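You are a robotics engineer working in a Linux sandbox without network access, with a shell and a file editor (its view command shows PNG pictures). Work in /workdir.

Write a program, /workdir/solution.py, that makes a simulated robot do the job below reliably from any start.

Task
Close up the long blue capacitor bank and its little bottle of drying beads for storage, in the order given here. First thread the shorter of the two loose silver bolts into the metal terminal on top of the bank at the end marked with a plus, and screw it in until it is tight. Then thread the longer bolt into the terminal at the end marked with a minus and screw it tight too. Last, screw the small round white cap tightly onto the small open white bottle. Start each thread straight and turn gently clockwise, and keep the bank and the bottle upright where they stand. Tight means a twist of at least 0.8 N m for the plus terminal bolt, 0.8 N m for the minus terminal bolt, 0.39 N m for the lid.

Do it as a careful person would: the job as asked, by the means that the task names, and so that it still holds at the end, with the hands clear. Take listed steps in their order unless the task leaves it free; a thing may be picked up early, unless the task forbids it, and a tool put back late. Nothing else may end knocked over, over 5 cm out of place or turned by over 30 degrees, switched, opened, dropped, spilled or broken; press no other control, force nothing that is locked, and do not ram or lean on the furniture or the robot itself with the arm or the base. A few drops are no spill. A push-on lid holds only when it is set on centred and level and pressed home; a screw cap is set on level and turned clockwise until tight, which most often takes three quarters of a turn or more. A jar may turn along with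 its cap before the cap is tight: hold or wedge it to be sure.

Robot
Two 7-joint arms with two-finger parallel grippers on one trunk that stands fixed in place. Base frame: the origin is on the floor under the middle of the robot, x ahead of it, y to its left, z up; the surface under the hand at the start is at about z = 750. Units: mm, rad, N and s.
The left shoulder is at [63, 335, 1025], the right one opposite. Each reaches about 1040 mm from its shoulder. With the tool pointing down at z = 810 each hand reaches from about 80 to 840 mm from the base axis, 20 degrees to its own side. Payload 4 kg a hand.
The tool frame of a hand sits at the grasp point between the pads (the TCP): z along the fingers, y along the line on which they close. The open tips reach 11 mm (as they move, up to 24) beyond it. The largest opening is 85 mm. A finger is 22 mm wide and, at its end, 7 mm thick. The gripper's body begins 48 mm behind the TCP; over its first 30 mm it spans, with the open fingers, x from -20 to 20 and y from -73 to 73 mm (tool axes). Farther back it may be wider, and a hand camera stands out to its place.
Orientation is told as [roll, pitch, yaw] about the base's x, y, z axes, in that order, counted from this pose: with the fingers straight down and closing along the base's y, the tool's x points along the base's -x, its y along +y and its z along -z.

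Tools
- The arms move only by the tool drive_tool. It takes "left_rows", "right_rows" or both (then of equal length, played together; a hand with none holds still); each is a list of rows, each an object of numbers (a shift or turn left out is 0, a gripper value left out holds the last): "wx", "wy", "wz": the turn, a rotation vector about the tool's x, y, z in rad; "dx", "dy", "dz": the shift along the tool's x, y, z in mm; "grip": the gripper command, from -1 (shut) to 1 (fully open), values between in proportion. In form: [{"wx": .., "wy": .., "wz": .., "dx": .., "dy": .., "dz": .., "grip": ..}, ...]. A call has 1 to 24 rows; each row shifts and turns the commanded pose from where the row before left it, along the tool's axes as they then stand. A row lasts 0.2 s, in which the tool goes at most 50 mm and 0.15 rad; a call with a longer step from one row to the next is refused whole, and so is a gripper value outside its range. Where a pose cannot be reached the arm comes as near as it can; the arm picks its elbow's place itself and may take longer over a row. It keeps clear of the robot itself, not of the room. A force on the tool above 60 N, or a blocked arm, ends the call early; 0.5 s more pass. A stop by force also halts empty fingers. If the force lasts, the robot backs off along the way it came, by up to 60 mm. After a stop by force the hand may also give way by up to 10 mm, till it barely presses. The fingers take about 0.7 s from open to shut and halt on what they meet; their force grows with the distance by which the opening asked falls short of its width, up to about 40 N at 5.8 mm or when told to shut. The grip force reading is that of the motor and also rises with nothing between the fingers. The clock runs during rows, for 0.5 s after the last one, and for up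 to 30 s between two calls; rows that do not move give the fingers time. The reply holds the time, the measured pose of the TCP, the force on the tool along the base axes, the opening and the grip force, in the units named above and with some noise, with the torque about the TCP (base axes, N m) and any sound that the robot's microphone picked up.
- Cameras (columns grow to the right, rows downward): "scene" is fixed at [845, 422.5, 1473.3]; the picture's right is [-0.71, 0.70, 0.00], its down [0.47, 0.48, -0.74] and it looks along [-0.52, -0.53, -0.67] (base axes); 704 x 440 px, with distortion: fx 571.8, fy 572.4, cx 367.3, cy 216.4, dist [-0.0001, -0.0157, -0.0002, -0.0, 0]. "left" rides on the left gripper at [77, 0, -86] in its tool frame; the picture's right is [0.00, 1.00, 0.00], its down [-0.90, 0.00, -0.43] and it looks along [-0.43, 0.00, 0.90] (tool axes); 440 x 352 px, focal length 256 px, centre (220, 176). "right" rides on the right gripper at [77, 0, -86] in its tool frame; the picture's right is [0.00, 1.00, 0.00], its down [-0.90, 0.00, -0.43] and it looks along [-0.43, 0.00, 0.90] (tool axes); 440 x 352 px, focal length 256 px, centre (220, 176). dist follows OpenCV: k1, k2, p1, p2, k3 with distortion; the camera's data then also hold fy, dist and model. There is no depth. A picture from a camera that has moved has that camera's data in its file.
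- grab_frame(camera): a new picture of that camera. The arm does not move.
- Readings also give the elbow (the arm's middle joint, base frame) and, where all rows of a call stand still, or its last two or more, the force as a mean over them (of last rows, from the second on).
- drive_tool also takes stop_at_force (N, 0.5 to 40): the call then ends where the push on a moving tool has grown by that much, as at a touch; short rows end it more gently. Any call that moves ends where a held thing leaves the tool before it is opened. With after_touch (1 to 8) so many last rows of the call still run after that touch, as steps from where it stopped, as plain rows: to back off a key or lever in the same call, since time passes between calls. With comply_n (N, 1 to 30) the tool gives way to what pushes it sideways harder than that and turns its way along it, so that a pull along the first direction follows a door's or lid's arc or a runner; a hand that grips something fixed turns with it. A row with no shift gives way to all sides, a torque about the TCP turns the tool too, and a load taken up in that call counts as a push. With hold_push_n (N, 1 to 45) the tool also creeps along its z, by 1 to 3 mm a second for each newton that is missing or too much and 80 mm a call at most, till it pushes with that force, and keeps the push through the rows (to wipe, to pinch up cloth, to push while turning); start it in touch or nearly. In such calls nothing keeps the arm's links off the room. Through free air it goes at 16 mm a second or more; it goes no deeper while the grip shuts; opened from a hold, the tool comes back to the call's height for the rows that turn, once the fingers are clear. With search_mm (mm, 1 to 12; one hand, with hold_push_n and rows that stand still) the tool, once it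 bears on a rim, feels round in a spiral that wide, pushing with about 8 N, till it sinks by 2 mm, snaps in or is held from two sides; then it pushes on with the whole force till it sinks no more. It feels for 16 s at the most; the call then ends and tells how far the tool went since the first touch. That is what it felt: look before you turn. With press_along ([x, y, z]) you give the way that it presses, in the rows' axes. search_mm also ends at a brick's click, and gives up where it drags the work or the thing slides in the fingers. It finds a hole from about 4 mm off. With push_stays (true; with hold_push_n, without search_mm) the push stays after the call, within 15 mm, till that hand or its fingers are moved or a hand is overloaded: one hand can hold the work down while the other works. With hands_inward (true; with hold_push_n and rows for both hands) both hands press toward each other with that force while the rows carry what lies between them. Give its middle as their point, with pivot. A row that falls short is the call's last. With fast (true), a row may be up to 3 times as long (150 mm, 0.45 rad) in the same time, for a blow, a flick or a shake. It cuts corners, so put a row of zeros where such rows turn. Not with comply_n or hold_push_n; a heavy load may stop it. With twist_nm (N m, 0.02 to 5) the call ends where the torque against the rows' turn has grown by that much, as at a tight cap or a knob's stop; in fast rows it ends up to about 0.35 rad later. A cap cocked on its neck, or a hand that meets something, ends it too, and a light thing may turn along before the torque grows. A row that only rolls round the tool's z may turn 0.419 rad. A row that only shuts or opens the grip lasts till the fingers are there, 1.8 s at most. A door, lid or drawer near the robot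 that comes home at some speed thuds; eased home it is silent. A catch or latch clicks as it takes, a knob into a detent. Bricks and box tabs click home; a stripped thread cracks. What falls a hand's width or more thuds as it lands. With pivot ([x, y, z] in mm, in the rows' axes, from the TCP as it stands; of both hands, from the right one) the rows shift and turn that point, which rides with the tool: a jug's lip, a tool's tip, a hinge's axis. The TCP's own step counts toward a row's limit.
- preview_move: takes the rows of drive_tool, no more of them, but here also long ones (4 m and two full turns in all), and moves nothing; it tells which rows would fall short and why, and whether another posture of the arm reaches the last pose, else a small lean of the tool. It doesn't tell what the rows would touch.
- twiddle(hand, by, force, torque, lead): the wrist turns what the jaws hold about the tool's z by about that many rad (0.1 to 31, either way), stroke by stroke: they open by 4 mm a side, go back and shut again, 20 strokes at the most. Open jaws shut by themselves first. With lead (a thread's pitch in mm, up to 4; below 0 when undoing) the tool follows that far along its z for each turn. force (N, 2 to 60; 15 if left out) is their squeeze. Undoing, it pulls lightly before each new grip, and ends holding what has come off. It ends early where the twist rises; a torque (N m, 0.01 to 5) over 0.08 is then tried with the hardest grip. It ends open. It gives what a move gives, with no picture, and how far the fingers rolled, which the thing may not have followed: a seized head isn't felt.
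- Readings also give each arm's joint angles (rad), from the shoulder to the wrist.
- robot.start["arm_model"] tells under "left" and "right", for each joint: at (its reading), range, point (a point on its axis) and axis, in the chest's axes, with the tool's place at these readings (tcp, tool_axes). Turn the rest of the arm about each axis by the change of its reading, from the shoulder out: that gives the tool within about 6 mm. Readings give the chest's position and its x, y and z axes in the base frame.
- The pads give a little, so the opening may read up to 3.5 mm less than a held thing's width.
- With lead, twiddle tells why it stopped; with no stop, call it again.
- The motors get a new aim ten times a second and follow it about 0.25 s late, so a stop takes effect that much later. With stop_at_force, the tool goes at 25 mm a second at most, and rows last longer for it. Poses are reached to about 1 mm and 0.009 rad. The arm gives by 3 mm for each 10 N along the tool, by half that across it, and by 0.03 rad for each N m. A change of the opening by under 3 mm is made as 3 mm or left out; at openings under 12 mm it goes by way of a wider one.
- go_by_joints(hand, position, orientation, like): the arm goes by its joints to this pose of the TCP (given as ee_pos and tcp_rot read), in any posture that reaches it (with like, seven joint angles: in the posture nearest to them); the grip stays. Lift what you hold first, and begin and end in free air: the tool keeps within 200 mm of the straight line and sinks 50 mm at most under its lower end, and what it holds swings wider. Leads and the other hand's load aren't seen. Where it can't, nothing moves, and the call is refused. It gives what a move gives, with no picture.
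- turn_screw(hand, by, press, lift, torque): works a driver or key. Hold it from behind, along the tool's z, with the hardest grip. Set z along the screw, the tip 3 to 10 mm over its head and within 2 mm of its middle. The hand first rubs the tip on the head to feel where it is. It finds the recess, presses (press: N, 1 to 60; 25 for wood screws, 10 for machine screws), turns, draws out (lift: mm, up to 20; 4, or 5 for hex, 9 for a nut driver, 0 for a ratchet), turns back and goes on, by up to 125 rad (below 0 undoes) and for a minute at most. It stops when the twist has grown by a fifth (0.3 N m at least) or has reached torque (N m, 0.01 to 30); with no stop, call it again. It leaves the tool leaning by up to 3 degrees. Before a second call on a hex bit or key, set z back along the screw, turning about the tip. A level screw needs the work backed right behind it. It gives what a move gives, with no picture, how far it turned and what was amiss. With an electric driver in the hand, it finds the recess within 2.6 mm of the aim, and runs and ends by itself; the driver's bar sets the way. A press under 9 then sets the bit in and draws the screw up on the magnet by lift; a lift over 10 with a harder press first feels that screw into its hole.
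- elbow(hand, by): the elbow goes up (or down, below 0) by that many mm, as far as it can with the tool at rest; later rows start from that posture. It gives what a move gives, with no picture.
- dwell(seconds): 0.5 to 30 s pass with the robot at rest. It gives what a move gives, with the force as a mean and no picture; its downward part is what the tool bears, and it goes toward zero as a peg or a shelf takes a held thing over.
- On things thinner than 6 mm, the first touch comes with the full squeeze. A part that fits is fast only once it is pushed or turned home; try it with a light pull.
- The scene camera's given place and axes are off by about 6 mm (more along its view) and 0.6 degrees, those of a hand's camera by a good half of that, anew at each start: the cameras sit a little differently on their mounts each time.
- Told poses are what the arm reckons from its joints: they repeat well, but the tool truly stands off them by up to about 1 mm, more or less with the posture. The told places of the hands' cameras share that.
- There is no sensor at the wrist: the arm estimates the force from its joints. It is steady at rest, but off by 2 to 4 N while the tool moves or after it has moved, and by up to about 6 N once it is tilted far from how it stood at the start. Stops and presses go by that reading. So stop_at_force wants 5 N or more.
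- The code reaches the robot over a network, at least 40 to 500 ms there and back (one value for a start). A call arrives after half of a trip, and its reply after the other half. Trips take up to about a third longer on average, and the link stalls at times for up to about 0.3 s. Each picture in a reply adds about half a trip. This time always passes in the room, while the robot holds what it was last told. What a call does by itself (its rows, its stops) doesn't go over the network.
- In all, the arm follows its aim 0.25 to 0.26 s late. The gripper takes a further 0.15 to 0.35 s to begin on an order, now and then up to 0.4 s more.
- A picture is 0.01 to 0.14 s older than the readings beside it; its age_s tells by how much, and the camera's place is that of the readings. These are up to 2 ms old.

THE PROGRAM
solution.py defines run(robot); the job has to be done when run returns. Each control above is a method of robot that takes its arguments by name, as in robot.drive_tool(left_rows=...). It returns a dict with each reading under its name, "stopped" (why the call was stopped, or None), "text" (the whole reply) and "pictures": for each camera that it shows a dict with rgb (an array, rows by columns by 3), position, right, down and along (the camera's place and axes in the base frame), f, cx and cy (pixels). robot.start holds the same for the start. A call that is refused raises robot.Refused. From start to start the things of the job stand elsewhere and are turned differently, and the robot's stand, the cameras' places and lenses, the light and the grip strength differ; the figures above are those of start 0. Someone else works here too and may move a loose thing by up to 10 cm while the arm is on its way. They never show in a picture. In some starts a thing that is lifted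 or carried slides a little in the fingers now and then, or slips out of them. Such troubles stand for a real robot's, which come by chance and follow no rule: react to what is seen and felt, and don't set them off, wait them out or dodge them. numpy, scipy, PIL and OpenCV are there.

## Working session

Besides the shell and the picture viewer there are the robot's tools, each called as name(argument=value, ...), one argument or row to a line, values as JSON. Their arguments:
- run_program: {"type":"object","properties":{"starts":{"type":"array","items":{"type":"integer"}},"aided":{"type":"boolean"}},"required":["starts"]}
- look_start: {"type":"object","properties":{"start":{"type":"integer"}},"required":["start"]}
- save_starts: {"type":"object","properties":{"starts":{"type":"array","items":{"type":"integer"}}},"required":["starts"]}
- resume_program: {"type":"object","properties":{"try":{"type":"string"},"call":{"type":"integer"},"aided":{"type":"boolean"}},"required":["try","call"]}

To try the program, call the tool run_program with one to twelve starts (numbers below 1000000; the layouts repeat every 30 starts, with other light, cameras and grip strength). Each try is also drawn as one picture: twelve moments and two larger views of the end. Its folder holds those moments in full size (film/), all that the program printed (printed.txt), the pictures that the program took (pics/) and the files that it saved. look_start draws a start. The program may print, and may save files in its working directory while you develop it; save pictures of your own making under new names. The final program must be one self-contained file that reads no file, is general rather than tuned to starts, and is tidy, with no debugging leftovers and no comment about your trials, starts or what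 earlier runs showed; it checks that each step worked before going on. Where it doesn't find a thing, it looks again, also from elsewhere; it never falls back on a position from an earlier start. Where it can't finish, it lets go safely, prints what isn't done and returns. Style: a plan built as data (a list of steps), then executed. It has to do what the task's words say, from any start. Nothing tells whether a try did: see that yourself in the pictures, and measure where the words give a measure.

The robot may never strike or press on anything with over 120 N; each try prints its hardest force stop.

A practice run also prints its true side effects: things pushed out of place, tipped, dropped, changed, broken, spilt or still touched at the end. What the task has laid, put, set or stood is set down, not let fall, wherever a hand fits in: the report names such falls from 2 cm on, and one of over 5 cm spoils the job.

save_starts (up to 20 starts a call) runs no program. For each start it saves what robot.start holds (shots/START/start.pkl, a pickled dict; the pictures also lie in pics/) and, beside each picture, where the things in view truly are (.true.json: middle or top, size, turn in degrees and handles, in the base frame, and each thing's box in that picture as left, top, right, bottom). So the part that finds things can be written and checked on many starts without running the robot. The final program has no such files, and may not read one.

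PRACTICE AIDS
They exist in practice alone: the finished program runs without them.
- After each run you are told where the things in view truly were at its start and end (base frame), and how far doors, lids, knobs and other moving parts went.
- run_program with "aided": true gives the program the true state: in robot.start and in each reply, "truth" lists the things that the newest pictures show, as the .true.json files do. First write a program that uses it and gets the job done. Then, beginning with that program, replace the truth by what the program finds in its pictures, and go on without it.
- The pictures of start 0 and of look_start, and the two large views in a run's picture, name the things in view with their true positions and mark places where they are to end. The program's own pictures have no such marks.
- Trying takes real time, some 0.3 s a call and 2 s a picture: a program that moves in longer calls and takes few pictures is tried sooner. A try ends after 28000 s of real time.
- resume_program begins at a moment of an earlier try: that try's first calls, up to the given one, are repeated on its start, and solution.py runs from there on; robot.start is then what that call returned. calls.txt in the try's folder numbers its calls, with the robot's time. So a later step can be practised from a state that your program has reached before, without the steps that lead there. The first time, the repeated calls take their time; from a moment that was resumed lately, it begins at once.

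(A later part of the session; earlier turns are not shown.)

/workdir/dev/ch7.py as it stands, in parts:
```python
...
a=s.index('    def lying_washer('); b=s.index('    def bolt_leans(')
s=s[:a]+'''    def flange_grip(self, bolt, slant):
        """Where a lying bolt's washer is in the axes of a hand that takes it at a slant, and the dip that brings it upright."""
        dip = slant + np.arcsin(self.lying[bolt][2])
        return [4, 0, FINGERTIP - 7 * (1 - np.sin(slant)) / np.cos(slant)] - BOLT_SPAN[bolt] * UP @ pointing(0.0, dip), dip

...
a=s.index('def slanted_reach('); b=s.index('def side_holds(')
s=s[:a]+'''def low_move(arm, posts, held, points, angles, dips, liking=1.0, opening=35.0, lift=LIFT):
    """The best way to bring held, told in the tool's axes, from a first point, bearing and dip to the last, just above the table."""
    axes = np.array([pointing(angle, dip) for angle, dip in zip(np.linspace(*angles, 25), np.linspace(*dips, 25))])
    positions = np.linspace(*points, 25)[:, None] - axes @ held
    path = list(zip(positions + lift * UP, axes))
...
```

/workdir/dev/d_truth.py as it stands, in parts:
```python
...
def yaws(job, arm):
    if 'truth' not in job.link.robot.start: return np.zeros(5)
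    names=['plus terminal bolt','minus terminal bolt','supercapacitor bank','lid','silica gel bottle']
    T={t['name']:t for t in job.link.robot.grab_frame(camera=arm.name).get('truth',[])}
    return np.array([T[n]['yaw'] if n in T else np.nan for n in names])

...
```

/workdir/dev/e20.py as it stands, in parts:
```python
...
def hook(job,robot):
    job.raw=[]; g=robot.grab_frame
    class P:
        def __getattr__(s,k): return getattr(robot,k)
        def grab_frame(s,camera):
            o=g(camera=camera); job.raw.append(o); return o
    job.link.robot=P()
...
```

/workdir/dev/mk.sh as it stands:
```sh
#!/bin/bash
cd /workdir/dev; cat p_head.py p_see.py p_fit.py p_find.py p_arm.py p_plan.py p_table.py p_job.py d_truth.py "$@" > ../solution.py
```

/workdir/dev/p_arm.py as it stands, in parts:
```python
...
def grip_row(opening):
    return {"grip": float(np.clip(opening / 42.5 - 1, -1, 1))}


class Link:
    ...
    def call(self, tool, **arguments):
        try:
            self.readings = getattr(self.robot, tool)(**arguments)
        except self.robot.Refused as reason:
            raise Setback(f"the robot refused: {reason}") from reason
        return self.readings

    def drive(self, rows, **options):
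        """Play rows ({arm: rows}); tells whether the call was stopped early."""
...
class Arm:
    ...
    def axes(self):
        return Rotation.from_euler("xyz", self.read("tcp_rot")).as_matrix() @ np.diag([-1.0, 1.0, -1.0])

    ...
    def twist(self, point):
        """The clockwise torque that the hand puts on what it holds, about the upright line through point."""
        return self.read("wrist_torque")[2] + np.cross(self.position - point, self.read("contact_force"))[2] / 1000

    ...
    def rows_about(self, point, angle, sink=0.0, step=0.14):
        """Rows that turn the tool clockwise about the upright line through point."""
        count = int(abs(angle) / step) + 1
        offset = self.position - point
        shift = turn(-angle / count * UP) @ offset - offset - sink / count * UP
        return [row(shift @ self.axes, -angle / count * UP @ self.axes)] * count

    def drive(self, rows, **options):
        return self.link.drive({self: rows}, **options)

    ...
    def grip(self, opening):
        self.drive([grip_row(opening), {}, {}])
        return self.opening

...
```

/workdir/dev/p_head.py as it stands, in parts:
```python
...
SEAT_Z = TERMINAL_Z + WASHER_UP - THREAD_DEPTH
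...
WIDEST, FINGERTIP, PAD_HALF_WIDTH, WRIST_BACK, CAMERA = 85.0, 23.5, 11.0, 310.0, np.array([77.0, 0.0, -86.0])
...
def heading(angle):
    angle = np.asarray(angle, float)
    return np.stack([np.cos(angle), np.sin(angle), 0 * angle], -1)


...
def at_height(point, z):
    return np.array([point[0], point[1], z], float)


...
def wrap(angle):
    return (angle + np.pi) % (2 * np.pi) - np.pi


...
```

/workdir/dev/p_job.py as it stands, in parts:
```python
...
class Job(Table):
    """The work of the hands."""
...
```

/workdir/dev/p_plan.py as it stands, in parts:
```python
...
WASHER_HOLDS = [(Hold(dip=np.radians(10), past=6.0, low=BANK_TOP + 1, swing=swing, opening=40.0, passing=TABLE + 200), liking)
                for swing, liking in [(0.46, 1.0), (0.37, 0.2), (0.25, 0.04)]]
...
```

run_program(
  starts=[391,398,388,371,393,399],
  aided=true,
)

```text
start 391: the program ran to its end; ended at 1118 s after 442 calls; force stops 0; side effects: none; picture: runs/101_start391/film.png
truly, at the start (base frame, mm): supercapacitor bank middle [457.0, -52.0, 821.0], turned 93.0 degrees; silica gel bottle middle [455.0, 327.0, 782.0], turned 67.0 degrees; minus terminal bolt middle [380.0, 30.0, 784.0], turned 90.0 degrees; plus terminal bolt middle [380.0, -130.0, 776.0], turned 90.0 degrees; minus terminal nut middle [380.0, 30.0, 765.0], turned to 90.0 degrees (shut 0.0, open 12470.0); plus terminal nut middle [380.0, -130.0, 765.0], turned to 90.0 degrees (shut 0.0, open 7862.0); minus terminal washer middle [380.0, 30.0, 758.0], slid to -0.2 (shut 0.0, open 43.0); plus terminal washer middle [380.0, -130.0, 758.0], slid to -0.2 (shut 0.0, open 27.0); lid middle [370.0, 170.0, 756.0], turned 90.0 degrees
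truly, at the end (base frame, mm): supercapacitor bank middle [471.0, -66.0, 821.0], turned 86.0 degrees; silica gel bottle middle [455.0, 327.0, 782.0], turned 67.0 degrees; black box lid middle [626.0, -534.0, 813.0], turned 105.0 degrees; pen pot middle [595.0, 620.0, 799.0], turned 90.0 degrees; black storage box middle [626.0, -534.0, 789.0], turned 105.0 degrees; disc case lid middle [628.0, -540.0, 760.0], turned to -0.0 degrees (shut 0.0, open 175.0); clear disc case middle [628.0, -540.0, 754.0], turned 105.0 degrees; steel parts dish middle [650.0, 395.0, 771.0], turned 90.0 degrees; plus terminal bolt middle [458.0, -225.0, 911.0], turned -71.0 degrees; plus terminal nut middle [458.0, -225.0, 900.0], turned to 90.0 degrees (shut 0.0, open 7862.0); plus spring washer middle [458.0, -225.0, 896.0], slid to 0.3 (shut 0.0, open 28.0); plus terminal washer middle [458.0, -225.0, 894.0], slid to -0.0 (shut 0.0, open 27.0); yellow duster middle [752.0, 587.0, 751.0], its own corners [[855.0, 487.0, 751.0], [854.0, 684.0, 751.0], [655.0, 684.0, 751.0], [657.0, 487.0, 752.0]], 100% lying open
truly, parts that move: minus terminal nut turns from 0 (shut) to 12470 (open) degrees: 90 at the start, 90 to 90 on the way, 90 at the end; plus terminal nut turns from 0 (shut) to 7862 (open) degrees: 90 at the start, 90 to 90 on the way, 90 at the end; minus terminal washer slides from 0 (shut) to 43 (open) mm: -0.2 at the start, -0.2 to -0.2 on the way, -0.2 at the end; plus terminal washer slides from 0 (shut) to 27 (open) mm: -0.2 at the start, -0.2 to -0 on the way, -0 at the end; multimeter range dial turns from 0 (shut) to 180 (open) degrees: 54 at the start, 54 to 54 on the way, 54 at the end; disc case lid turns from 0 (shut) to 175 (open) degrees: -0 at the start, -0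 to -0 on the way, -0 at the end; black probe-end clip lever turns from 0 (shut) to 38 (open) degrees: 3.1 at the start, 3.1 to 3.1 on the way, 3.1 at the end; red probe-end clip lever turns from 0 (shut) to 38 (open) degrees: 3.4 at the start, 3.4 to 3.4 on the way, 3.4 at the end
before 219 stepwise 204 felt 1.22
  slow [204, 204, 204] [(43.0, 26.7), (42.5, 28.1)];  part [204] [(37.1, 26.7), (38.7, 28.1)];  medium [204, 204, 204] ;  quick [204, 204] ;  fly [203, 204] ;Both bolts and the cap are screwed on.

start 398: the program ran to its end; ended at 999 s after 443 calls; force stops 0; side effects: none; picture: runs/101_start398/film.png
truly, at the start (base frame, mm): supercapacitor bank middle [613.0, -96.0, 821.0], turned -76.0 degrees; silica gel bottle middle [513.0, 392.0, 782.0], turned 4.0 degrees; plus terminal bolt middle [430.0, -180.0, 776.0], turned 90.0 degrees; minus terminal bolt middle [430.0, -20.0, 784.0], turned 90.0 degrees; plus terminal nut middle [430.0, -180.0, 765.0], turned to 90.0 degrees (shut 0.0, open 7862.0); plus terminal washer middle [430.0, -180.0, 758.0], slid to -0.2 (shut 0.0, open 27.0); minus terminal nut middle [430.0, -20.0, 765.0], turned to 90.0 degrees (shut 0.0, open 12470.0); minus terminal washer middle [430.0, -20.0, 758.0], slid to -0.2 (shut 0.0, open 43.0); lid middle [420.0, 120.0, 756.0], turned 90.0 degrees
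truly, at the end (base frame, mm): supercapacitor bank middle [612.0, -100.0, 821.0], turned -77.0 degrees; silica gel bottle middle [513.0, 392.0, 782.0], turned 4.0 degrees; black box lid middle [676.0, -584.0, 813.0], turned 105.0 degrees; black storage box middle [676.0, -584.0, 789.0], turned 105.0 degrees; disc case lid middle [678.0, -590.0, 760.0], turned to -0.0 degrees (shut 0.0, open 175.0); clear disc case middle [678.0, -590.0, 754.0], turned 105.0 degrees; blank disc middle [763.0, -721.0, 811.0], turned -150.0 degrees; shrink-wrapped pack of blank discs middle [764.0, -721.0, 782.0], turned 90.0 degrees; offcut of white wire middle [744.0, -769.0, 778.0]; disc spindle middle [764.0, -721.0, 804.0], turned 90.0 degrees; steel parts dish middle [700.0, 345.0, 771.0], turned 90.0 degrees
truly, parts that move: plus terminal nut turns from 0 (shut) to 7862 (open) degrees: 90 at the start, 90 to 90 on the way, 90 at the end; plus terminal washer slides from 0 (shut) to 27 (open) mm: -0.2 at the start, -0.2 to 0 on the way, -0.1 at the end; minus terminal nut turns from 0 (shut) to 12470 (open) degrees: 90 at the start, 90 to 90 on the way, 90 at the end; minus terminal washer slides from 0 (shut) to 43 (open) mm: -0.2 at the start, -0.2 to -0.2 on the way, -0.2 at the end; disc case lid turns from 0 (shut) to 175 (open) degrees: -0 at the start, -0 to -0 on the way, -0 at the end; black probe-end clip lever turns from 0 (shut) to 38 (open) degrees: 3.1 at the start, 3.1 to 3.1 on the way, 3.1 at the end; multimeter range dial turns from 0 (shut) to 180 (open) degrees: 54 at the start, 54 to 54 on the way, 54 at the end; minus spring washer slides from 0 (shut) to 44 (open) mm: 0.3 at the start, 0.3 to 0.3 on the way, 0.3 at the end
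before 295 stepwise 283 felt 0.91
  slow [284, 283, 283] [(27.8, 24.8), (27.6, 28.0)];  part [283] [(27.9, 27.6), (25.1, 27.6)];  medium [283, 284, 283] ;  quick [283, 284] ;  fly [283, 283] ;Both bolts and the cap are screwed on.

start 388: the program ran to its end; ended at 929 s after 434 calls; force stops 0; side effects: none; picture: runs/101_start388/film.png
truly, at the start (base frame, mm): supercapacitor bank middle [581.0, -121.0, 821.0], turned 106.0 degrees; silica gel bottle middle [348.0, 330.0, 782.0], turned 153.0 degrees; plus terminal bolt middle [380.0, -180.0, 776.0], turned 90.0 degrees; plus terminal nut middle [380.0, -180.0, 765.0], turned to 90.0 degrees (shut 0.0, open 7862.0); plus terminal washer middle [380.0, -180.0, 758.0], slid to -0.2 (shut 0.0, open 27.0); minus terminal bolt middle [380.0, -20.0, 784.0], turned 90.0 degrees; lid middle [370.0, 120.0, 756.0], turned 90.0 degrees; minus terminal nut middle [380.0, -20.0, 765.0], turned to 90.0 degrees (shut 0.0, open 12470.0); minus terminal washer middle [380.0, -20.0, 758.0], slid to -0.2 (shut 0.0, open 43.0); insulating tape middle [620.0, 150.0, 759.0], turned 90.0 degrees
truly, at the end (base frame, mm): supercapacitor bank middle [582.0, -120.0, 821.0], turned 105.0 degrees; silica gel bottle middle [348.0, 330.0, 782.0], turned 153.0 degrees; black box lid middle [626.0, -584.0, 813.0], turned 105.0 degrees; pen pot middle [595.0, 570.0, 799.0], turned 90.0 degrees; black storage box middle [626.0, -584.0, 789.0], turned 105.0 degrees; disc case lid middle [628.0, -590.0, 760.0], turned to -0.0 degrees (shut 0.0, open 175.0); clear disc case middle [628.0, -590.0, 754.0], turned 105.0 degrees; plus terminal bolt middle [624.0, -273.0, 911.0], turned 172.0 degrees; plus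 terminal nut middle [624.0, -273.0, 900.0], turned to 90.0 degrees (shut 0.0, open 7862.0); plus spring washer middle [624.0, -273.0, 896.0], slid to 0.3 (shut 0.0, open 28.0); plus terminal washer middle [624.0, -273.0, 894.0], slid to -0.1 (shut 0.0, open 27.0); steel parts dish middle [650.0, 345.0, 771.0], turned 90.0 degrees; yellow duster middle [752.0, 537.0, 751.0], its own corners [[855.0, 437.0, 751.0], [854.0, 634.0, 751.0], [655.0, 634.0, 751.0], [657.0, 437.0, 752.0]], 100% lying open; black test probe middle [728.0, -393.0, 756.0], turned 57.0 degrees; red test probe middle [773.0, -452.0, 758.0], turned 89.0 degrees; black probe lead middle [772.0, -443.0, 754.0]
truly, parts that move: plus terminal nut turns from 0 (shut) to 7862 (open) degrees: 90 at the start, 90 to 90 on the way, 90 at the end; plus terminal washer slides from 0 (shut) to 27 (open) mm: -0.2 at the start, -0.2 to -0 on the way, -0.1 at the end; minus terminal nut turns from 0 (shut) to 12470 (open) degrees: 90 at the start, 90 to 90 on the way, 90 at the end; minus terminal washer slides from 0 (shut) to 43 (open) mm: -0.2 at the start, -0.2 to -0.2 on the way, -0.2 at the end; disc case lid turns from 0 (shut) to 175 (open) degrees: -0 at the start, -0 to -0 on the way, -0 at the end; black probe-end clip lever turns from 0 (shut) to 38 (open) degrees: 3.1 at the start, 3.1 to 3.1 on the way, 3.1 at the end; multimeter range dial turns from 0 (shut) to 180 (open) degrees: 54 at the start, 54 to 54 on the way, 54 at the end; minus spring washer slides from 0 (shut) to 44 (open) mm: 0.3 at the start, 0.3 to 0.3 on the way, 0.3 at the end
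before 79 stepwise 67 felt 1.09
  slow [66, 66, 67] [(30.8, 27.6), (30.8, 27.6)];  part [67] [(26.9, 27.6), (27.9, 27.6)];  medium [67, 67, 66] ;  quick [67, 67] ;  fly [67, 67] ;Both bolts and the cap are screwed on.

start 371: the program ran to its end; ended at 941 s after 404 calls; force stops 0; side effects: none; picture: runs/101_start371/film.png
truly, at the start (base frame, mm): supercapacitor bank middle [606.0, -148.0, 821.0], turned 126.0 degrees; silica gel bottle middle [433.0, 247.0, 782.0], turned -162.0 degrees; lid middle [420.0, 120.0, 756.0], turned 90.0 degrees; minus terminal bolt middle [430.0, -20.0, 784.0], turned 90.0 degrees; minus terminal nut middle [430.0, -20.0, 765.0], turned to 90.0 degrees (shut 0.0, open 12470.0); minus terminal washer middle [430.0, -20.0, 758.0], slid to -0.2 (shut 0.0, open 43.0); plus terminal bolt middle [430.0, -180.0, 776.0], turned 90.0 degrees; plus terminal nut middle [430.0, -180.0, 765.0], turned to 90.0 degrees (shut 0.0, open 7862.0); plus terminal washer middle [430.0, -180.0, 758.0], slid to -0.2 (shut 0.0, open 27.0); insulating tape middle [670.0, 150.0, 759.0], turned 90.0 degrees
truly, at the end (base frame, mm): supercapacitor bank middle [605.0, -145.0, 821.0], turned 126.0 degrees; silica gel bottle middle [433.0, 247.0, 782.0], turned -162.0 degrees; black box lid middle [676.0, -584.0, 813.0], turned 105.0 degrees; pen pot middle [645.0, 570.0, 799.0], turned 90.0 degrees; black storage box middle [676.0, -584.0, 789.0], turned 105.0 degrees; disc case lid middle [678.0, -590.0, 760.0], turned to -0.0 degrees (shut 0.0, open 175.0); clear disc case middle [678.0, -590.0, 754.0], turned 105.0 degrees; plus terminal bolt middle [697.0, -274.0, 911.0], turned -165.0 degrees; plus terminal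 nut middle [697.0, -274.0, 900.0], turned to 90.0 degrees (shut 0.0, open 7862.0); plus spring washer middle [697.0, -274.0, 896.0], slid to 0.3 (shut 0.0, open 28.0); plus terminal washer middle [697.0, -274.0, 894.0], slid to -0.1 (shut 0.0, open 27.0); steel parts dish middle [700.0, 345.0, 771.0], turned 90.0 degrees
truly, parts that move: minus terminal nut turns from 0 (shut) to 12470 (open) degrees: 90 at the start, 90 to 90 on the way, 90 at the end; minus terminal washer slides from 0 (shut) to 43 (open) mm: -0.2 at the start, -0.2 to -0.2 on the way, -0.2 at the end; plus terminal nut turns from 0 (shut) to 7862 (open) degrees: 90 at the start, 90 to 90 on the way, 90 at the end; plus terminal washer slides from 0 (shut) to 27 (open) mm: -0.2 at the start, -0.2 to 0 on the way, -0.1 at the end; disc case lid turns from 0 (shut) to 175 (open) degrees: -0 at the start, -0 to -0 on the way, -0 at the end; multimeter range dial turns from 0 (shut) to 180 (open) degrees: 54 at the start, 54 to 54 on the way, 54 at the end; minus spring washer slides from 0 (shut) to 44 (open) mm: 0.3 at the start, 0.3 to 0.3 on the way, 0.3 at the end; plus spring washer slides from 0 (shut) to 28 (open) mm: 0.3 at the start, 0.3 to 0.3 on the way, 0.3 at the end
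before 81 stepwise 69 felt 0.93
  slow [69, 70, 69] [(31.0, 26.9), (31.1, 27.5)];  part [70] [(26.4, 26.9), (27.3, 27.5)];  medium [69, 69, 70] ;  quick [70, 70] ;  fly [70, 69] ;Both bolts and the cap are screwed on.

start 393: the program ran to its end; ended at 861 s after 378 calls; force stops 0; side effects: none; picture: runs/101_start393/film.png
truly, at the start (base frame, mm): supercapacitor bank middle [652.0, -119.0, 821.0], turned 76.0 degrees; silica gel bottle middle [504.0, 385.0, 782.0], turned 168.0 degrees; minus terminal bolt middle [430.0, -20.0, 784.0], turned 90.0 degrees; plus terminal bolt middle [430.0, -180.0, 776.0], turned 90.0 degrees; minus terminal nut middle [430.0, -20.0, 765.0], turned to 90.0 degrees (shut 0.0, open 12470.0); minus terminal washer middle [430.0, -20.0, 758.0], slid to -0.2 (shut 0.0, open 43.0); plus terminal nut middle [430.0, -180.0, 765.0], turned to 90.0 degrees (shut 0.0, open 7862.0); plus terminal washer middle [430.0, -180.0, 758.0], slid to -0.2 (shut 0.0, open 27.0); lid middle [420.0, 120.0, 756.0], turned 90.0 degrees
truly, at the end (base frame, mm): supercapacitor bank middle [655.0, -119.0, 821.0], turned 73.0 degrees; silica gel bottle middle [504.0, 385.0, 782.0], turned 168.0 degrees; black box lid middle [676.0, -584.0, 813.0], turned 105.0 degrees; pen pot middle [645.0, 570.0, 799.0], turned 90.0 degrees; black storage box middle [676.0, -584.0, 789.0], turned 105.0 degrees; disc case lid middle [678.0, -590.0, 760.0], turned to -0.0 degrees (shut 0.0, open 175.0); clear disc case middle [678.0, -590.0, 754.0], turned 105.0 degrees; plus terminal bolt middle [609.0, -272.0, 911.0], turned 171.0 degrees; plus terminal nut middle [609.0, -272.0, 900.0], turned to 90.0 degrees (shut 0.0, open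 7862.0); plus spring washer middle [609.0, -272.0, 896.0], slid to 0.3 (shut 0.0, open 28.0); plus terminal washer middle [609.0, -272.0, 894.0], slid to -0.1 (shut 0.0, open 27.0); blank disc middle [764.0, -720.0, 811.0], turned -150.0 degrees; blank disc middle [764.0, -720.0, 809.0], turned 170.0 degrees; blank disc middle [764.0, -720.0, 807.0], turned 90.0 degrees; shrink-wrapped pack of blank discs middle [764.0, -720.0, 782.0], turned 90.0 degrees; steel parts dish middle [700.0, 345.0, 771.0], turned 90.0 degrees
truly, parts that move: minus terminal nut turns from 0 (shut) to 12470 (open) degrees: 90 at the start, 90 to 90 on the way, 90 at the end; minus terminal washer slides from 0 (shut) to 43 (open) mm: -0.2 at the start, -0.2 to -0.2 on the way, -0.2 at the end; plus terminal nut turns from 0 (shut) to 7862 (open) degrees: 90 at the start, 90 to 90 on the way, 90 at the end; plus terminal washer slides from 0 (shut) to 27 (open) mm: -0.2 at the start, -0.2 to 0 on the way, -0.1 at the end; disc case lid turns from 0 (shut) to 175 (open) degrees: -0 at the start, -0 to -0 on the way, -0 at the end; minus spring washer slides from 0 (shut) to 44 (open) mm: 0.3 at the start, 0.3 to 0.3 on the way, 0.3 at the end; multimeter range dial turns from 0 (shut) to 180 (open) degrees: 54 at the start, 54 to 54 on the way, 54 at the end; multimeter hold button slides from 0 (shut) to 2 (open) mm: -0 at the start, -0 to -0 on the way, -0 at the end
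before 111 stepwise 98 felt 1.13
  slow [98, 98, 98] [(44.2, 26.8), (44.7, 28.1)];  part [98] [(44.0, 26.8), (40.1, 28.1)];  medium [98, 98, 98] ;  quick [98, 98] ;  fly [98, 98] ;Both bolts and the cap are screwed on.

start 399: the program ran to its end; ended at 1045 s after 434 calls; force stops 0; side effects: none; picture: runs/101_start399/film.png
truly, at the start (base frame, mm): supercapacitor bank middle [515.0, -127.0, 821.0], turned 93.0 degrees; silica gel bottle middle [489.0, 160.0, 782.0], turned -80.0 degrees; plus terminal bolt middle [330.0, -180.0, 776.0], turned 90.0 degrees; plus terminal nut middle [330.0, -180.0, 765.0], turned to 90.0 degrees (shut 0.0, open 7862.0); lid middle [320.0, 120.0, 756.0], turned 90.0 degrees; plus terminal washer middle [330.0, -180.0, 758.0], slid to -0.2 (shut 0.0, open 27.0); insulating tape middle [570.0, 150.0, 759.0], turned 90.0 degrees; minus terminal bolt middle [330.0, -20.0, 784.0], turned 90.0 degrees
truly, at the end (base frame, mm): supercapacitor bank middle [518.0, -123.0, 821.0], turned 91.0 degrees; silica gel bottle middle [489.0, 160.0, 782.0], turned -80.0 degrees; black box lid middle [576.0, -584.0, 813.0], turned 105.0 degrees; black storage box middle [576.0, -584.0, 789.0], turned 105.0 degrees; disc case lid middle [578.0, -590.0, 760.0], turned to -0.0 degrees (shut 0.0, open 175.0); clear disc case middle [578.0, -590.0, 754.0], turned 105.0 degrees; plus terminal bolt middle [521.0, -282.0, 911.0], turned 166.0 degrees; plus terminal nut middle [521.0, -282.0, 900.0], turned to 90.0 degrees (shut 0.0, open 7862.0); plus spring washer middle [521.0, -282.0, 896.0], slid to 0.3 (shut 0.0, open 28.0); plus terminal washer middle [521.0, -282.0, 894.0], slid to -0.1 (shut 0.0, open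 27.0); shrink-wrapped pack of blank discs middle [664.0, -720.0, 782.0], turned 90.0 degrees; disc spindle middle [664.0, -720.0, 804.0], turned 90.0 degrees; steel parts dish middle [600.0, 345.0, 771.0], turned 90.0 degrees; black test probe middle [678.0, -393.0, 756.0], turned 57.0 degrees; red test probe middle [723.0, -452.0, 758.0], turned 89.0 degrees; black probe lead middle [722.0, -443.0, 754.0]
truly, parts that move: plus terminal nut turns from 0 (shut) to 7862 (open) degrees: 90 at the start, 90 to 90 on the way, 90 at the end; plus terminal washer slides from 0 (shut) to 27 (open) mm: -0.2 at the start, -0.2 to 0.1 on the way, -0.1 at the end; disc case lid turns from 0 (shut) to 175 (open) degrees: -0 at the start, -0 to -0 on the way, -0 at the end; power strip switch turns from -11 (shut) to 11 (open) degrees: -11 at the start, -11 to -11 on the way, -11 at the end; minus terminal nut turns from 0 (shut) to 12470 (open) degrees: 90 at the start, 90 to 90 on the way, 90 at the end; minus terminal washer slides from 0 (shut) to 43 (open) mm: -0.2 at the start, -0.2 to -0.2 on the way, -0.2 at the end; black probe-end clip lever turns from 0 (shut) to 38 (open) degrees: 3.1 at the start, 3.1 to 3.1 on the way, 3.1 at the end; red probe-end clip lever turns from 0 (shut) to 38 (open) degrees: 3.4 at the start, 3.4 to 3.4 on the way, 3.4 at the end
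before 88 stepwise 76 felt 0.82
  slow [76, 77, 77] [(34.5, 27.3), (35.1, 27.6)];  part [76] [(31.9, 27.6), (31.5, 27.6)];  medium [75, 75, 75] ;  quick [75, 76] ;  fly [76, 75] ;Both bolts and the cap are screwed on.
```

```bash
cd /workdir/dev; grep -n "STEP\|touch" ../runs/101_start388/log.txt | tail -4 | cut -c1-150; t0=$(grep "STEP.*tighten" ../runs/101_start388/log.txt | head -1 | cut -d' ' -f2); awk -v t=$t0 '$1>t' ../runs/101_start388/trace.txt | sed -n 14,26p | cut -c1-62; awk -v t=$t0 '$2>t+35' ../runs/101_start388/calls.txt | head -18 | paste - - -
cat > e84.py <<'E'


def run(robot):
    job=Job(robot); hook(job,robot)
    h,t=sorted(job.arms,key=lambda a:abs(a.axes[2,2]))
    hold=WASHER_HOLDS[0][0]
    C={t:at_height(t.position+FINGERTIP*t.axes[:,2],SEAT_Z),h:at_height(h.position+h.axes@[-PAD_HALF_WIDTH,0,FINGERTIP]-hold.past*heading(h.angle),SEAT_Z)}
    A={a:a.angle for a in C}
    def yaw():
        y=yaws(job,t); return int((y[0]-y[2])%360)
    def both(o): job.link.drive({a:[grip_row(o),{},{}] for a in C})
    def to(off): job.link.drive({a:a.rows_about(C[a],wrap(a.angle-A[a])+off,step=0.04)+[{}] for a in C})
    print('start',yaw())
    for i in range(2): to(0.44); both(0); to(0); both(40)
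    to(0.22); print('loose',yaw())
    for passive,active in ((t,h),(h,t)):
        passive.grip(0); job.link.call('dwell',seconds=1); z0=passive.twist(C[passive]); active.grip(0)
        for sign,n in ((1,4),(-1,8),(1,8),(-1,8),(1,4)):
            P=[];Q=[]
            for i in range(n):
                active.drive(active.rows_about(C[active],sign*0.04,step=0.021)); P.append(int(100*(passive.twist(C[passive])-z0))); Q.append(int(100*active.twist(C[active])))
            print('top' if passive is t else 'side',sign,P,Q,yaw())
        active.grip(40); job.link.call('dwell',seconds=1); print('zero',round(z0,2),round(passive.twist(C[passive]),2)); passive.grip(40)
E
./mk.sh e84.py
```

```text
48:STEP 312.3 screw the short bolt in
63:STEP 488.9 tighten the short bolt
66:  side touch [609.1, -276.3, 906.1] yaw [0.11, 80.27, -173.78] F [1.8, 1.3, 2.8] T [0.2, 0.38, -0.18] 40.2  []
67:  top touch [624.4, -274.6, 911.4] yaw [0.11, -0.17, -84.0] F [1.7, 0.5, -0.8] T [-0.23, 0.16, 0.05] 39.9  []
533.7 drive r 5 [624.5, -274.3, 950.2] [0, 0, -84] [-0.0, 0.7,
534.7 drive r 2 [623.6, -275.6, 953.2] [0, 0, -84] [-0.0, 0.7,
536.6 drive r 2 [624.1, -274.6, 923.5] [0, 0, -84] [-0.0, 0.7,
540.9 drive r 24 [624.7, -275.0, 910.5] [0, 0, -84] [-0.0, 0.7
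541.8 drive r 2 [624.4, -274.6, 911.4] [0, 0, -84] [-0.0, 0.7,
543.5 drive l 5 [608.9, -275.8, 906.1] [0, 80, -176] [1.2, 1.3
543.5 drive r 5 [624.5, -275.0, 912.4] [0, 0, -86] [-0.0, 0.7,
545.0 drive l 5 [608.9, -275.2, 905.9] [0, 80, -178] [1.2, 1.3
545.0 drive r 5 [624.4, -274.9, 912.0] [0, 0, -88] [-0.0, 0.7,
546.6 drive l 5 [609.0, -273.9, 905.9] [0, 80, 180] [1.1, 1.3,
546.6 drive r 5 [624.4, -275.0, 911.9] [0, 0, -91] [-0.0, 0.7,
548.1 drive l 5 [608.6, -274.0, 906.4] [0, 80, 177] [1.1, 1.2,
548.1 drive r 5 [624.4, -275.1, 911.8] [0, 0, -93] [-0.0, 0.7,
195 525.7 s drive_tool	196 526.6 s drive_tool	197 528.2 s drive_tool
198 532.2 s drive_tool	199 533.7 s drive_tool	200 534.7 s drive_tool
201 536.6 s drive_tool	202 540.9 s drive_tool	203 541.8 s drive_tool
204 541.9 s grab_frame	205 543.5 s drive_tool	206 545.0 s drive_tool
207 546.6 s drive_tool	208 548.1 s drive_tool	209 549.7 s drive_tool
210 551.2 s drive_tool	211 552.8 s drive_tool	212 554.3 s drive_tool
```

```bash
cd /workdir/dev; sed -i 's/sign\*0.04,step=0.021/sign*0.025,step=0.021/' e84.py; ./mk.sh e84.py
```

```text
(no output)
```

resume_program(
  try="101_start388",
  call=203,
  aided=true,
)

```text
start 388: the program ran to its end; ended at 644 s after 97 calls; force stops 0; side effects: none; picture: runs/102_start388/film.png
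truly, at the start (base frame, mm): supercapacitor bank middle [581.0, -121.0, 821.0], turned 106.0 degrees; silica gel bottle middle [348.0, 330.0, 782.0], turned 153.0 degrees; plus terminal bolt middle [380.0, -180.0, 776.0], turned 90.0 degrees; plus terminal nut middle [380.0, -180.0, 765.0], turned to 90.0 degrees (shut 0.0, open 7862.0); plus terminal washer middle [380.0, -180.0, 758.0], slid to -0.2 (shut 0.0, open 27.0); minus terminal bolt middle [380.0, -20.0, 784.0], turned 90.0 degrees; lid middle [370.0, 120.0, 756.0], turned 90.0 degrees; minus terminal nut middle [380.0, -20.0, 765.0], turned to 90.0 degrees (shut 0.0, open 12470.0); minus terminal washer middle [380.0, -20.0, 758.0], slid to -0.2 (shut 0.0, open 43.0); insulating tape middle [620.0, 150.0, 759.0], turned 90.0 degrees
truly, at the end (base frame, mm): supercapacitor bank middle [581.0, -121.0, 821.0], turned 106.0 degrees; silica gel bottle middle [348.0, 330.0, 782.0], turned 153.0 degrees; plus terminal bolt middle [624.0, -274.0, 911.0], turned -123.0 degrees; plus terminal nut middle [624.0, -274.0, 901.0], turned to 90.0 degrees (shut 0.0, open 7862.0); plus spring washer middle [624.0, -274.0, 896.0], slid to 0.3 (shut 0.0, open 28.0); plus terminal washer middle [624.0, -274.0, 894.0], slid to -0.2 (shut 0.0, open 27.0); multimeter hold button middle [773.0, -257.0, 781.0], slid to -0.0 (shut 0.0, open 2.0); black probe-end clip lever middle [758.0, -331.0, 761.0], turned to 3.1 degrees (shut 0.0, open 38.0); black probe-end clip middle [759.0, -328.0, 755.0], turned -101.0 degrees; black test probe middle [728.0, -393.0, 756.0], turned 57.0 degrees; multimeter middle [790.0, -235.0, 766.0], turned 83.0 degrees; multimeter range dial middle [806.0, -237.0, 784.0], turned to 54.0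 degrees (shut 0.0, open 180.0); red probe-end clip lever middle [775.0, -383.0, 764.0], turned to 3.4 degrees (shut 0.0, open 38.0); red probe-end clip middle [777.0, -380.0, 758.0], turned -95.0 degrees; black banana plug middle [849.0, -232.0, 783.0], turned 83.0 degrees; black probe lead middle [772.0, -443.0, 754.0]
truly, parts that move: plus terminal nut turns from 0 (shut) to 7862 (open) degrees: 90 at the start, 90 to 90 on the way, 90 at the end; plus terminal washer slides from 0 (shut) to 27 (open) mm: -0.2 at the start, -0.2 to -0 on the way, -0.2 at the end; minus terminal nut turns from 0 (shut) to 12470 (open) degrees: 90 at the start, 90 to 90 on the way, 90 at the end; minus terminal washer slides from 0 (shut) to 43 (open) mm: -0.2 at the start, -0.2 to -0.2 on the way, -0.2 at the end; disc case lid turns from 0 (shut) to 175 (open) degrees: -0 at the start, -0 to -0 on the way, -0 at the end; black probe-end clip lever turns from 0 (shut) to 38 (open) degrees: 3.1 at the start, 3.1 to 3.1 on the way, 3.1 at the end; multimeter range dial turns from 0 (shut) to 180 (open) degrees: 54 at the start, 54 to 54 on the way, 54 at the end; plus spring washer slides from 0 (shut) to 28 (open) mm: 0.3 at the start, 0.3 to 0.3 on the way, 0.3 at the end
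start 79
loose 130
top 1 [-28, -32, -33, -39] [35, 45, 33, 38] 128
top -1 [12, 47, 47, 47, 50, 51, 50, 51] [-9, -41, -51, -77, -75, -81, -73, -60] 133
top 1 [22, -7, -12, -8, -17, -19, -23, -20] [-25, 6, 19, 18, 37, 35, 43, 50] 128
top -1 [19, 51, 48, 52, 57, 58, 59, 55] [4, -34, -37, -54, -64, -65, -65, -53] 133
top 1 [20, -4, -10, -10] [-17, 8, 25, 18] 131
zero -0.27 0.05
side 1 [-32, -34, -38, -39] [31, 37, 50, 29] 128
side -1 [0, 41, 43, 48, 49, 50, 50, 53] [-7, -40, -43, -48, -50, -76, -60, -52] 133
side 1 [10, -18, -24, -29, -30, -29, -34, -35] [-3, 28, 37, 41, 31, 26, 29, 36] 128
side -1 [-9, 33, 35, 37, 40, 43, 43, 47] [-7, -48, -57, -49, -64, -57, -60, -62] 133
side 1 [14, -36, -37, -39] [-15, 33, 44, 30] 131
zero -0.11 -0.17
```

```bash
cd /workdir/dev && ./final.sh && mkdir -p bak11 && cp p_*.py bak11/ && cp ../solution.py bak11/solution_103.py && wc ../solution.py && diff bak10/solution_088.py ../solution.py | head -120
```

```text
unused name origin
unused name righting
undefined set()
1677 lines; longest 143 over 130: 17
 1676 10526 88485 ../solution.py
648a649,653
>     def wrist_bend(self, positions, axes):
>         """The least angle between hand and forearm over the poses; a straight wrist cannot follow a leaning turn."""
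>         (joints,), _ = self.follow([(positions, axes)], np.zeros((len(positions), 7)))
>         return abs(joints[:, 5]).min()
> 
1109c1114
<         if not upright and min(qualities) > 0.7 and apart(*washers) < 3:
---
>         if not upright and min(qualities) > 0.5 and apart(*washers) < 3 and self.vacant(washers[0]):
1342c1347
<                 angles = arm.facing(hole) + aside + stroke * np.linspace(0.5, -0.5, 5)
---
>                 angles = arm.facing(hole) + aside + stroke * np.linspace(0.5, -0.5, 9)
1344a1350,1351
>                 if axes[0, 2, 2] > -0.995:
>                     ease *= 0.1 + 0.9 * ramp(arm.wrist_bend(hole + WASHER_UP * UP - axes @ arm.load.centre, axes), 0.2, 0.5)
```

```bash
cd /workdir; ls -ldt --time-style=full-iso runs/* | head -16 | cut -c30-; for d in $(ls -dt runs/* | head -4); do echo $d; ls -ltr --time-style=full-iso $d/pics | sed -n '2p;$p' | cut -c30-; done; ls -lt --time-style=full-iso dev/*.py | head -5 | cut -c30-; grep -n "def vacant" -A8 solution.py
```

```text
 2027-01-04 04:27:31.293818770 +0000 runs/102_start388
 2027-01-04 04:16:55.913847304 +0000 runs/101_start391
 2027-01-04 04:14:28.081853943 +0000 runs/101_start399
 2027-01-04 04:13:27.729856653 +0000 runs/101_start398
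 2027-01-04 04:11:52.557860928 +0000 runs/101_start388
 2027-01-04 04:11:20.589862363 +0000 runs/101_start371
 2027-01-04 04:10:38.485864254 +0000 runs/101_start393
 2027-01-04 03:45:34.413931800 +0000 runs/100_start391
 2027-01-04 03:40:49.885944578 +0000 runs/099_start391
 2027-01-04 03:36:40.589955774 +0000 runs/098_start391
 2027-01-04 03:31:09.601970638 +0000 runs/097_start394
 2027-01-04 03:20:04.382000512 +0000 runs/097_start400
 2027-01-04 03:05:45.802039070 +0000 runs/097_start395
 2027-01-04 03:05:42.138039235 +0000 runs/097_start399
 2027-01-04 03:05:06.214040848 +0000 runs/097_start398
 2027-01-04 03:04:48.782041631 +0000 runs/097_start392
runs/102_start388
48 1970-01-01 00:00:00.000000000 +0000 335_right.png
95 1970-01-01 00:00:00.000000000 +0000 239_right.json
runs/101_start391
55 1970-01-01 00:00:00.000000000 +0000 479_left.png
94 1970-01-01 00:00:00.000000000 +0000 000_left.json
runs/101_start399
09 1970-01-01 00:00:00.000000000 +0000 471_right.png
94 1970-01-01 00:00:00.000000000 +0000 000_left.json
runs/101_start398
87 1970-01-01 00:00:00.000000000 +0000 480_left.png
95 1970-01-01 00:00:00.000000000 +0000 000_left.json
6 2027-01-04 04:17:34.473191396 +0000 dev/e84.py
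3 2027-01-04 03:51:41.440675094 +0000 dev/e83.py
2 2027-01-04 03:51:41.435631143 +0000 dev/p_table.py
2 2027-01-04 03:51:41.434855627 +0000 dev/p_job.py
6 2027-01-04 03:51:41.434206014 +0000 dev/p_arm.py
1090:    def vacant(self, foot):
1091-        """Whether a loose bolt may be at foot: not where something else is known to be."""
1092-        if any(apart(foot, start) < 25 for start, end, _, _ in self.posts(["clutter"]) if start is end):
1093-            return False
1094-        from_wall = beside(foot, self.places["plus"], self.places["minus"]) - BANK_RADIUS
1095-        if from_wall < 40:
1096-            return from_wall > -3 or foot[2] > TABLE
1097-        return not self.homes or self.first_bare[table_cells(foot, 15)].mean() > 0.4
1098-
```

run_program(
  starts=[402],
)

```text
start 402: the program ran to its end; ended at 1726 s after 664 calls; force stops 0; side effects: none; picture: runs/103_start402/film.png
truly, at the start (base frame, mm): supercapacitor bank middle [528.0, -23.0, 821.0], turned 122.0 degrees; silica gel bottle middle [464.0, 424.0, 782.0], turned 163.0 degrees; plus terminal bolt middle [330.0, -130.0, 776.0], turned 90.0 degrees; minus terminal bolt middle [330.0, 30.0, 784.0], turned 90.0 degrees; plus terminal nut middle [330.0, -130.0, 765.0], turned to 90.0 degrees (shut 0.0, open 7862.0); plus terminal washer middle [330.0, -130.0, 758.0], slid to -0.2 (shut 0.0, open 27.0); minus terminal nut middle [330.0, 30.0, 765.0], turned to 90.0 degrees (shut 0.0, open 12470.0); minus terminal washer middle [330.0, 30.0, 758.0], slid to -0.2 (shut 0.0, open 43.0); steel parts dish middle [600.0, 395.0, 771.0], turned 90.0 degrees; lid middle [320.0, 170.0, 756.0], turned 90.0 degrees; insulating tape middle [570.0, 200.0, 759.0],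 turned 90.0 degrees; round battery middle [665.0, 290.0, 757.0], turned 78.0 degrees; nine-volt battery middle [668.0, 215.0, 774.0], turned 75.0 degrees; pen pot middle [545.0, 620.0, 799.0], turned 90.0 degrees; round battery middle [700.0, 290.0, 757.0], turned 98.0 degrees; multimeter range dial middle [756.0, -187.0, 784.0], turned to 54.0 degrees (shut 0.0, open 180.0)
truly, at the end (base frame, mm): supercapacitor bank middle [527.0, -22.0, 821.0], turned 122.0 degrees; silica gel bottle middle [463.0, 424.0, 782.0], turned 159.0 degrees; black box lid middle [576.0, -534.0, 813.0], turned 105.0 degrees; lid middle [463.0, 424.0, 811.0], turned -118.0 degrees; black storage box middle [576.0, -534.0, 789.0], turned 105.0 degrees; disc case lid middle [578.0, -540.0, 760.0], turned to -0.0 degrees (shut 0.0, open 175.0); blank disc middle [663.0, -671.0, 811.0], turned -150.0 degrees; blank disc middle [663.0, -670.0, 809.0], turned 170.0 degrees; blank disc middle [663.0, -670.0, 807.0], turned 90.0 degrees; clear disc case middle [578.0, -540.0, 754.0], turned 105.0 degrees; shrink-wrapped pack of blank discs middle [664.0, -671.0, 782.0], turned 90.0 degrees; offcut of white wire middle [644.0, -719.0, 778.0]; disc spindle middle [664.0, -671.0, 804.0], turned 90.0 degrees; steel parts dish middle [600.0, 395.0, 771.0], turned 90.0 degrees; yellow duster middle [702.0, 587.0, 751.0], its own corners [[805.0, 487.0, 751.0], [804.0, 684.0, 751.0], [606.0, 684.0, 751.0], [607.0, 487.0, 752.0]], 100% lying open; power adapter middle [814.0, -572.0, 791.0], turned 65.0 degrees
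truly, parts that move: plus terminal nut turns from 0 (shut) to 7862 (open) degrees: 90 at the start, 90 to 90 on the way, 90 at the end; plus terminal washer slides from 0 (shut) to 27 (open) mm: -0.2 at the start, -0.2 to -0 on the way, -0.1 at the end; minus terminal nut turns from 0 (shut) to 12470 (open) degrees: 90 at the start, 90 to 90 on the way, 90 at the end; minus terminal washer slides from 0 (shut) to 43 (open) mm: -0.2 at the start, -0.2 to 0 on the way, -0.1 at the end; multimeter range dial turns from 0 (shut) to 180 (open) degrees: 54 at the start, 54 to 54 on the way, 54 at the end; disc case lid turns from 0 (shut) to 175 (open) degrees: -0 at the start, -0 to -0 on the way, -0 at the end; black probe-end clip lever turns from 0 (shut) to 38 (open) degrees: 3.1 at the start, 3.1 to 3.1 on the way, 3.1 at the end; red probe-end clip lever turns from 0 (shut) to 38 (open) degrees: 3.4 at the start, 3.4 to 3.4 on the way, 3.4 at the end
Both bolts and the cap are screwed on.
```

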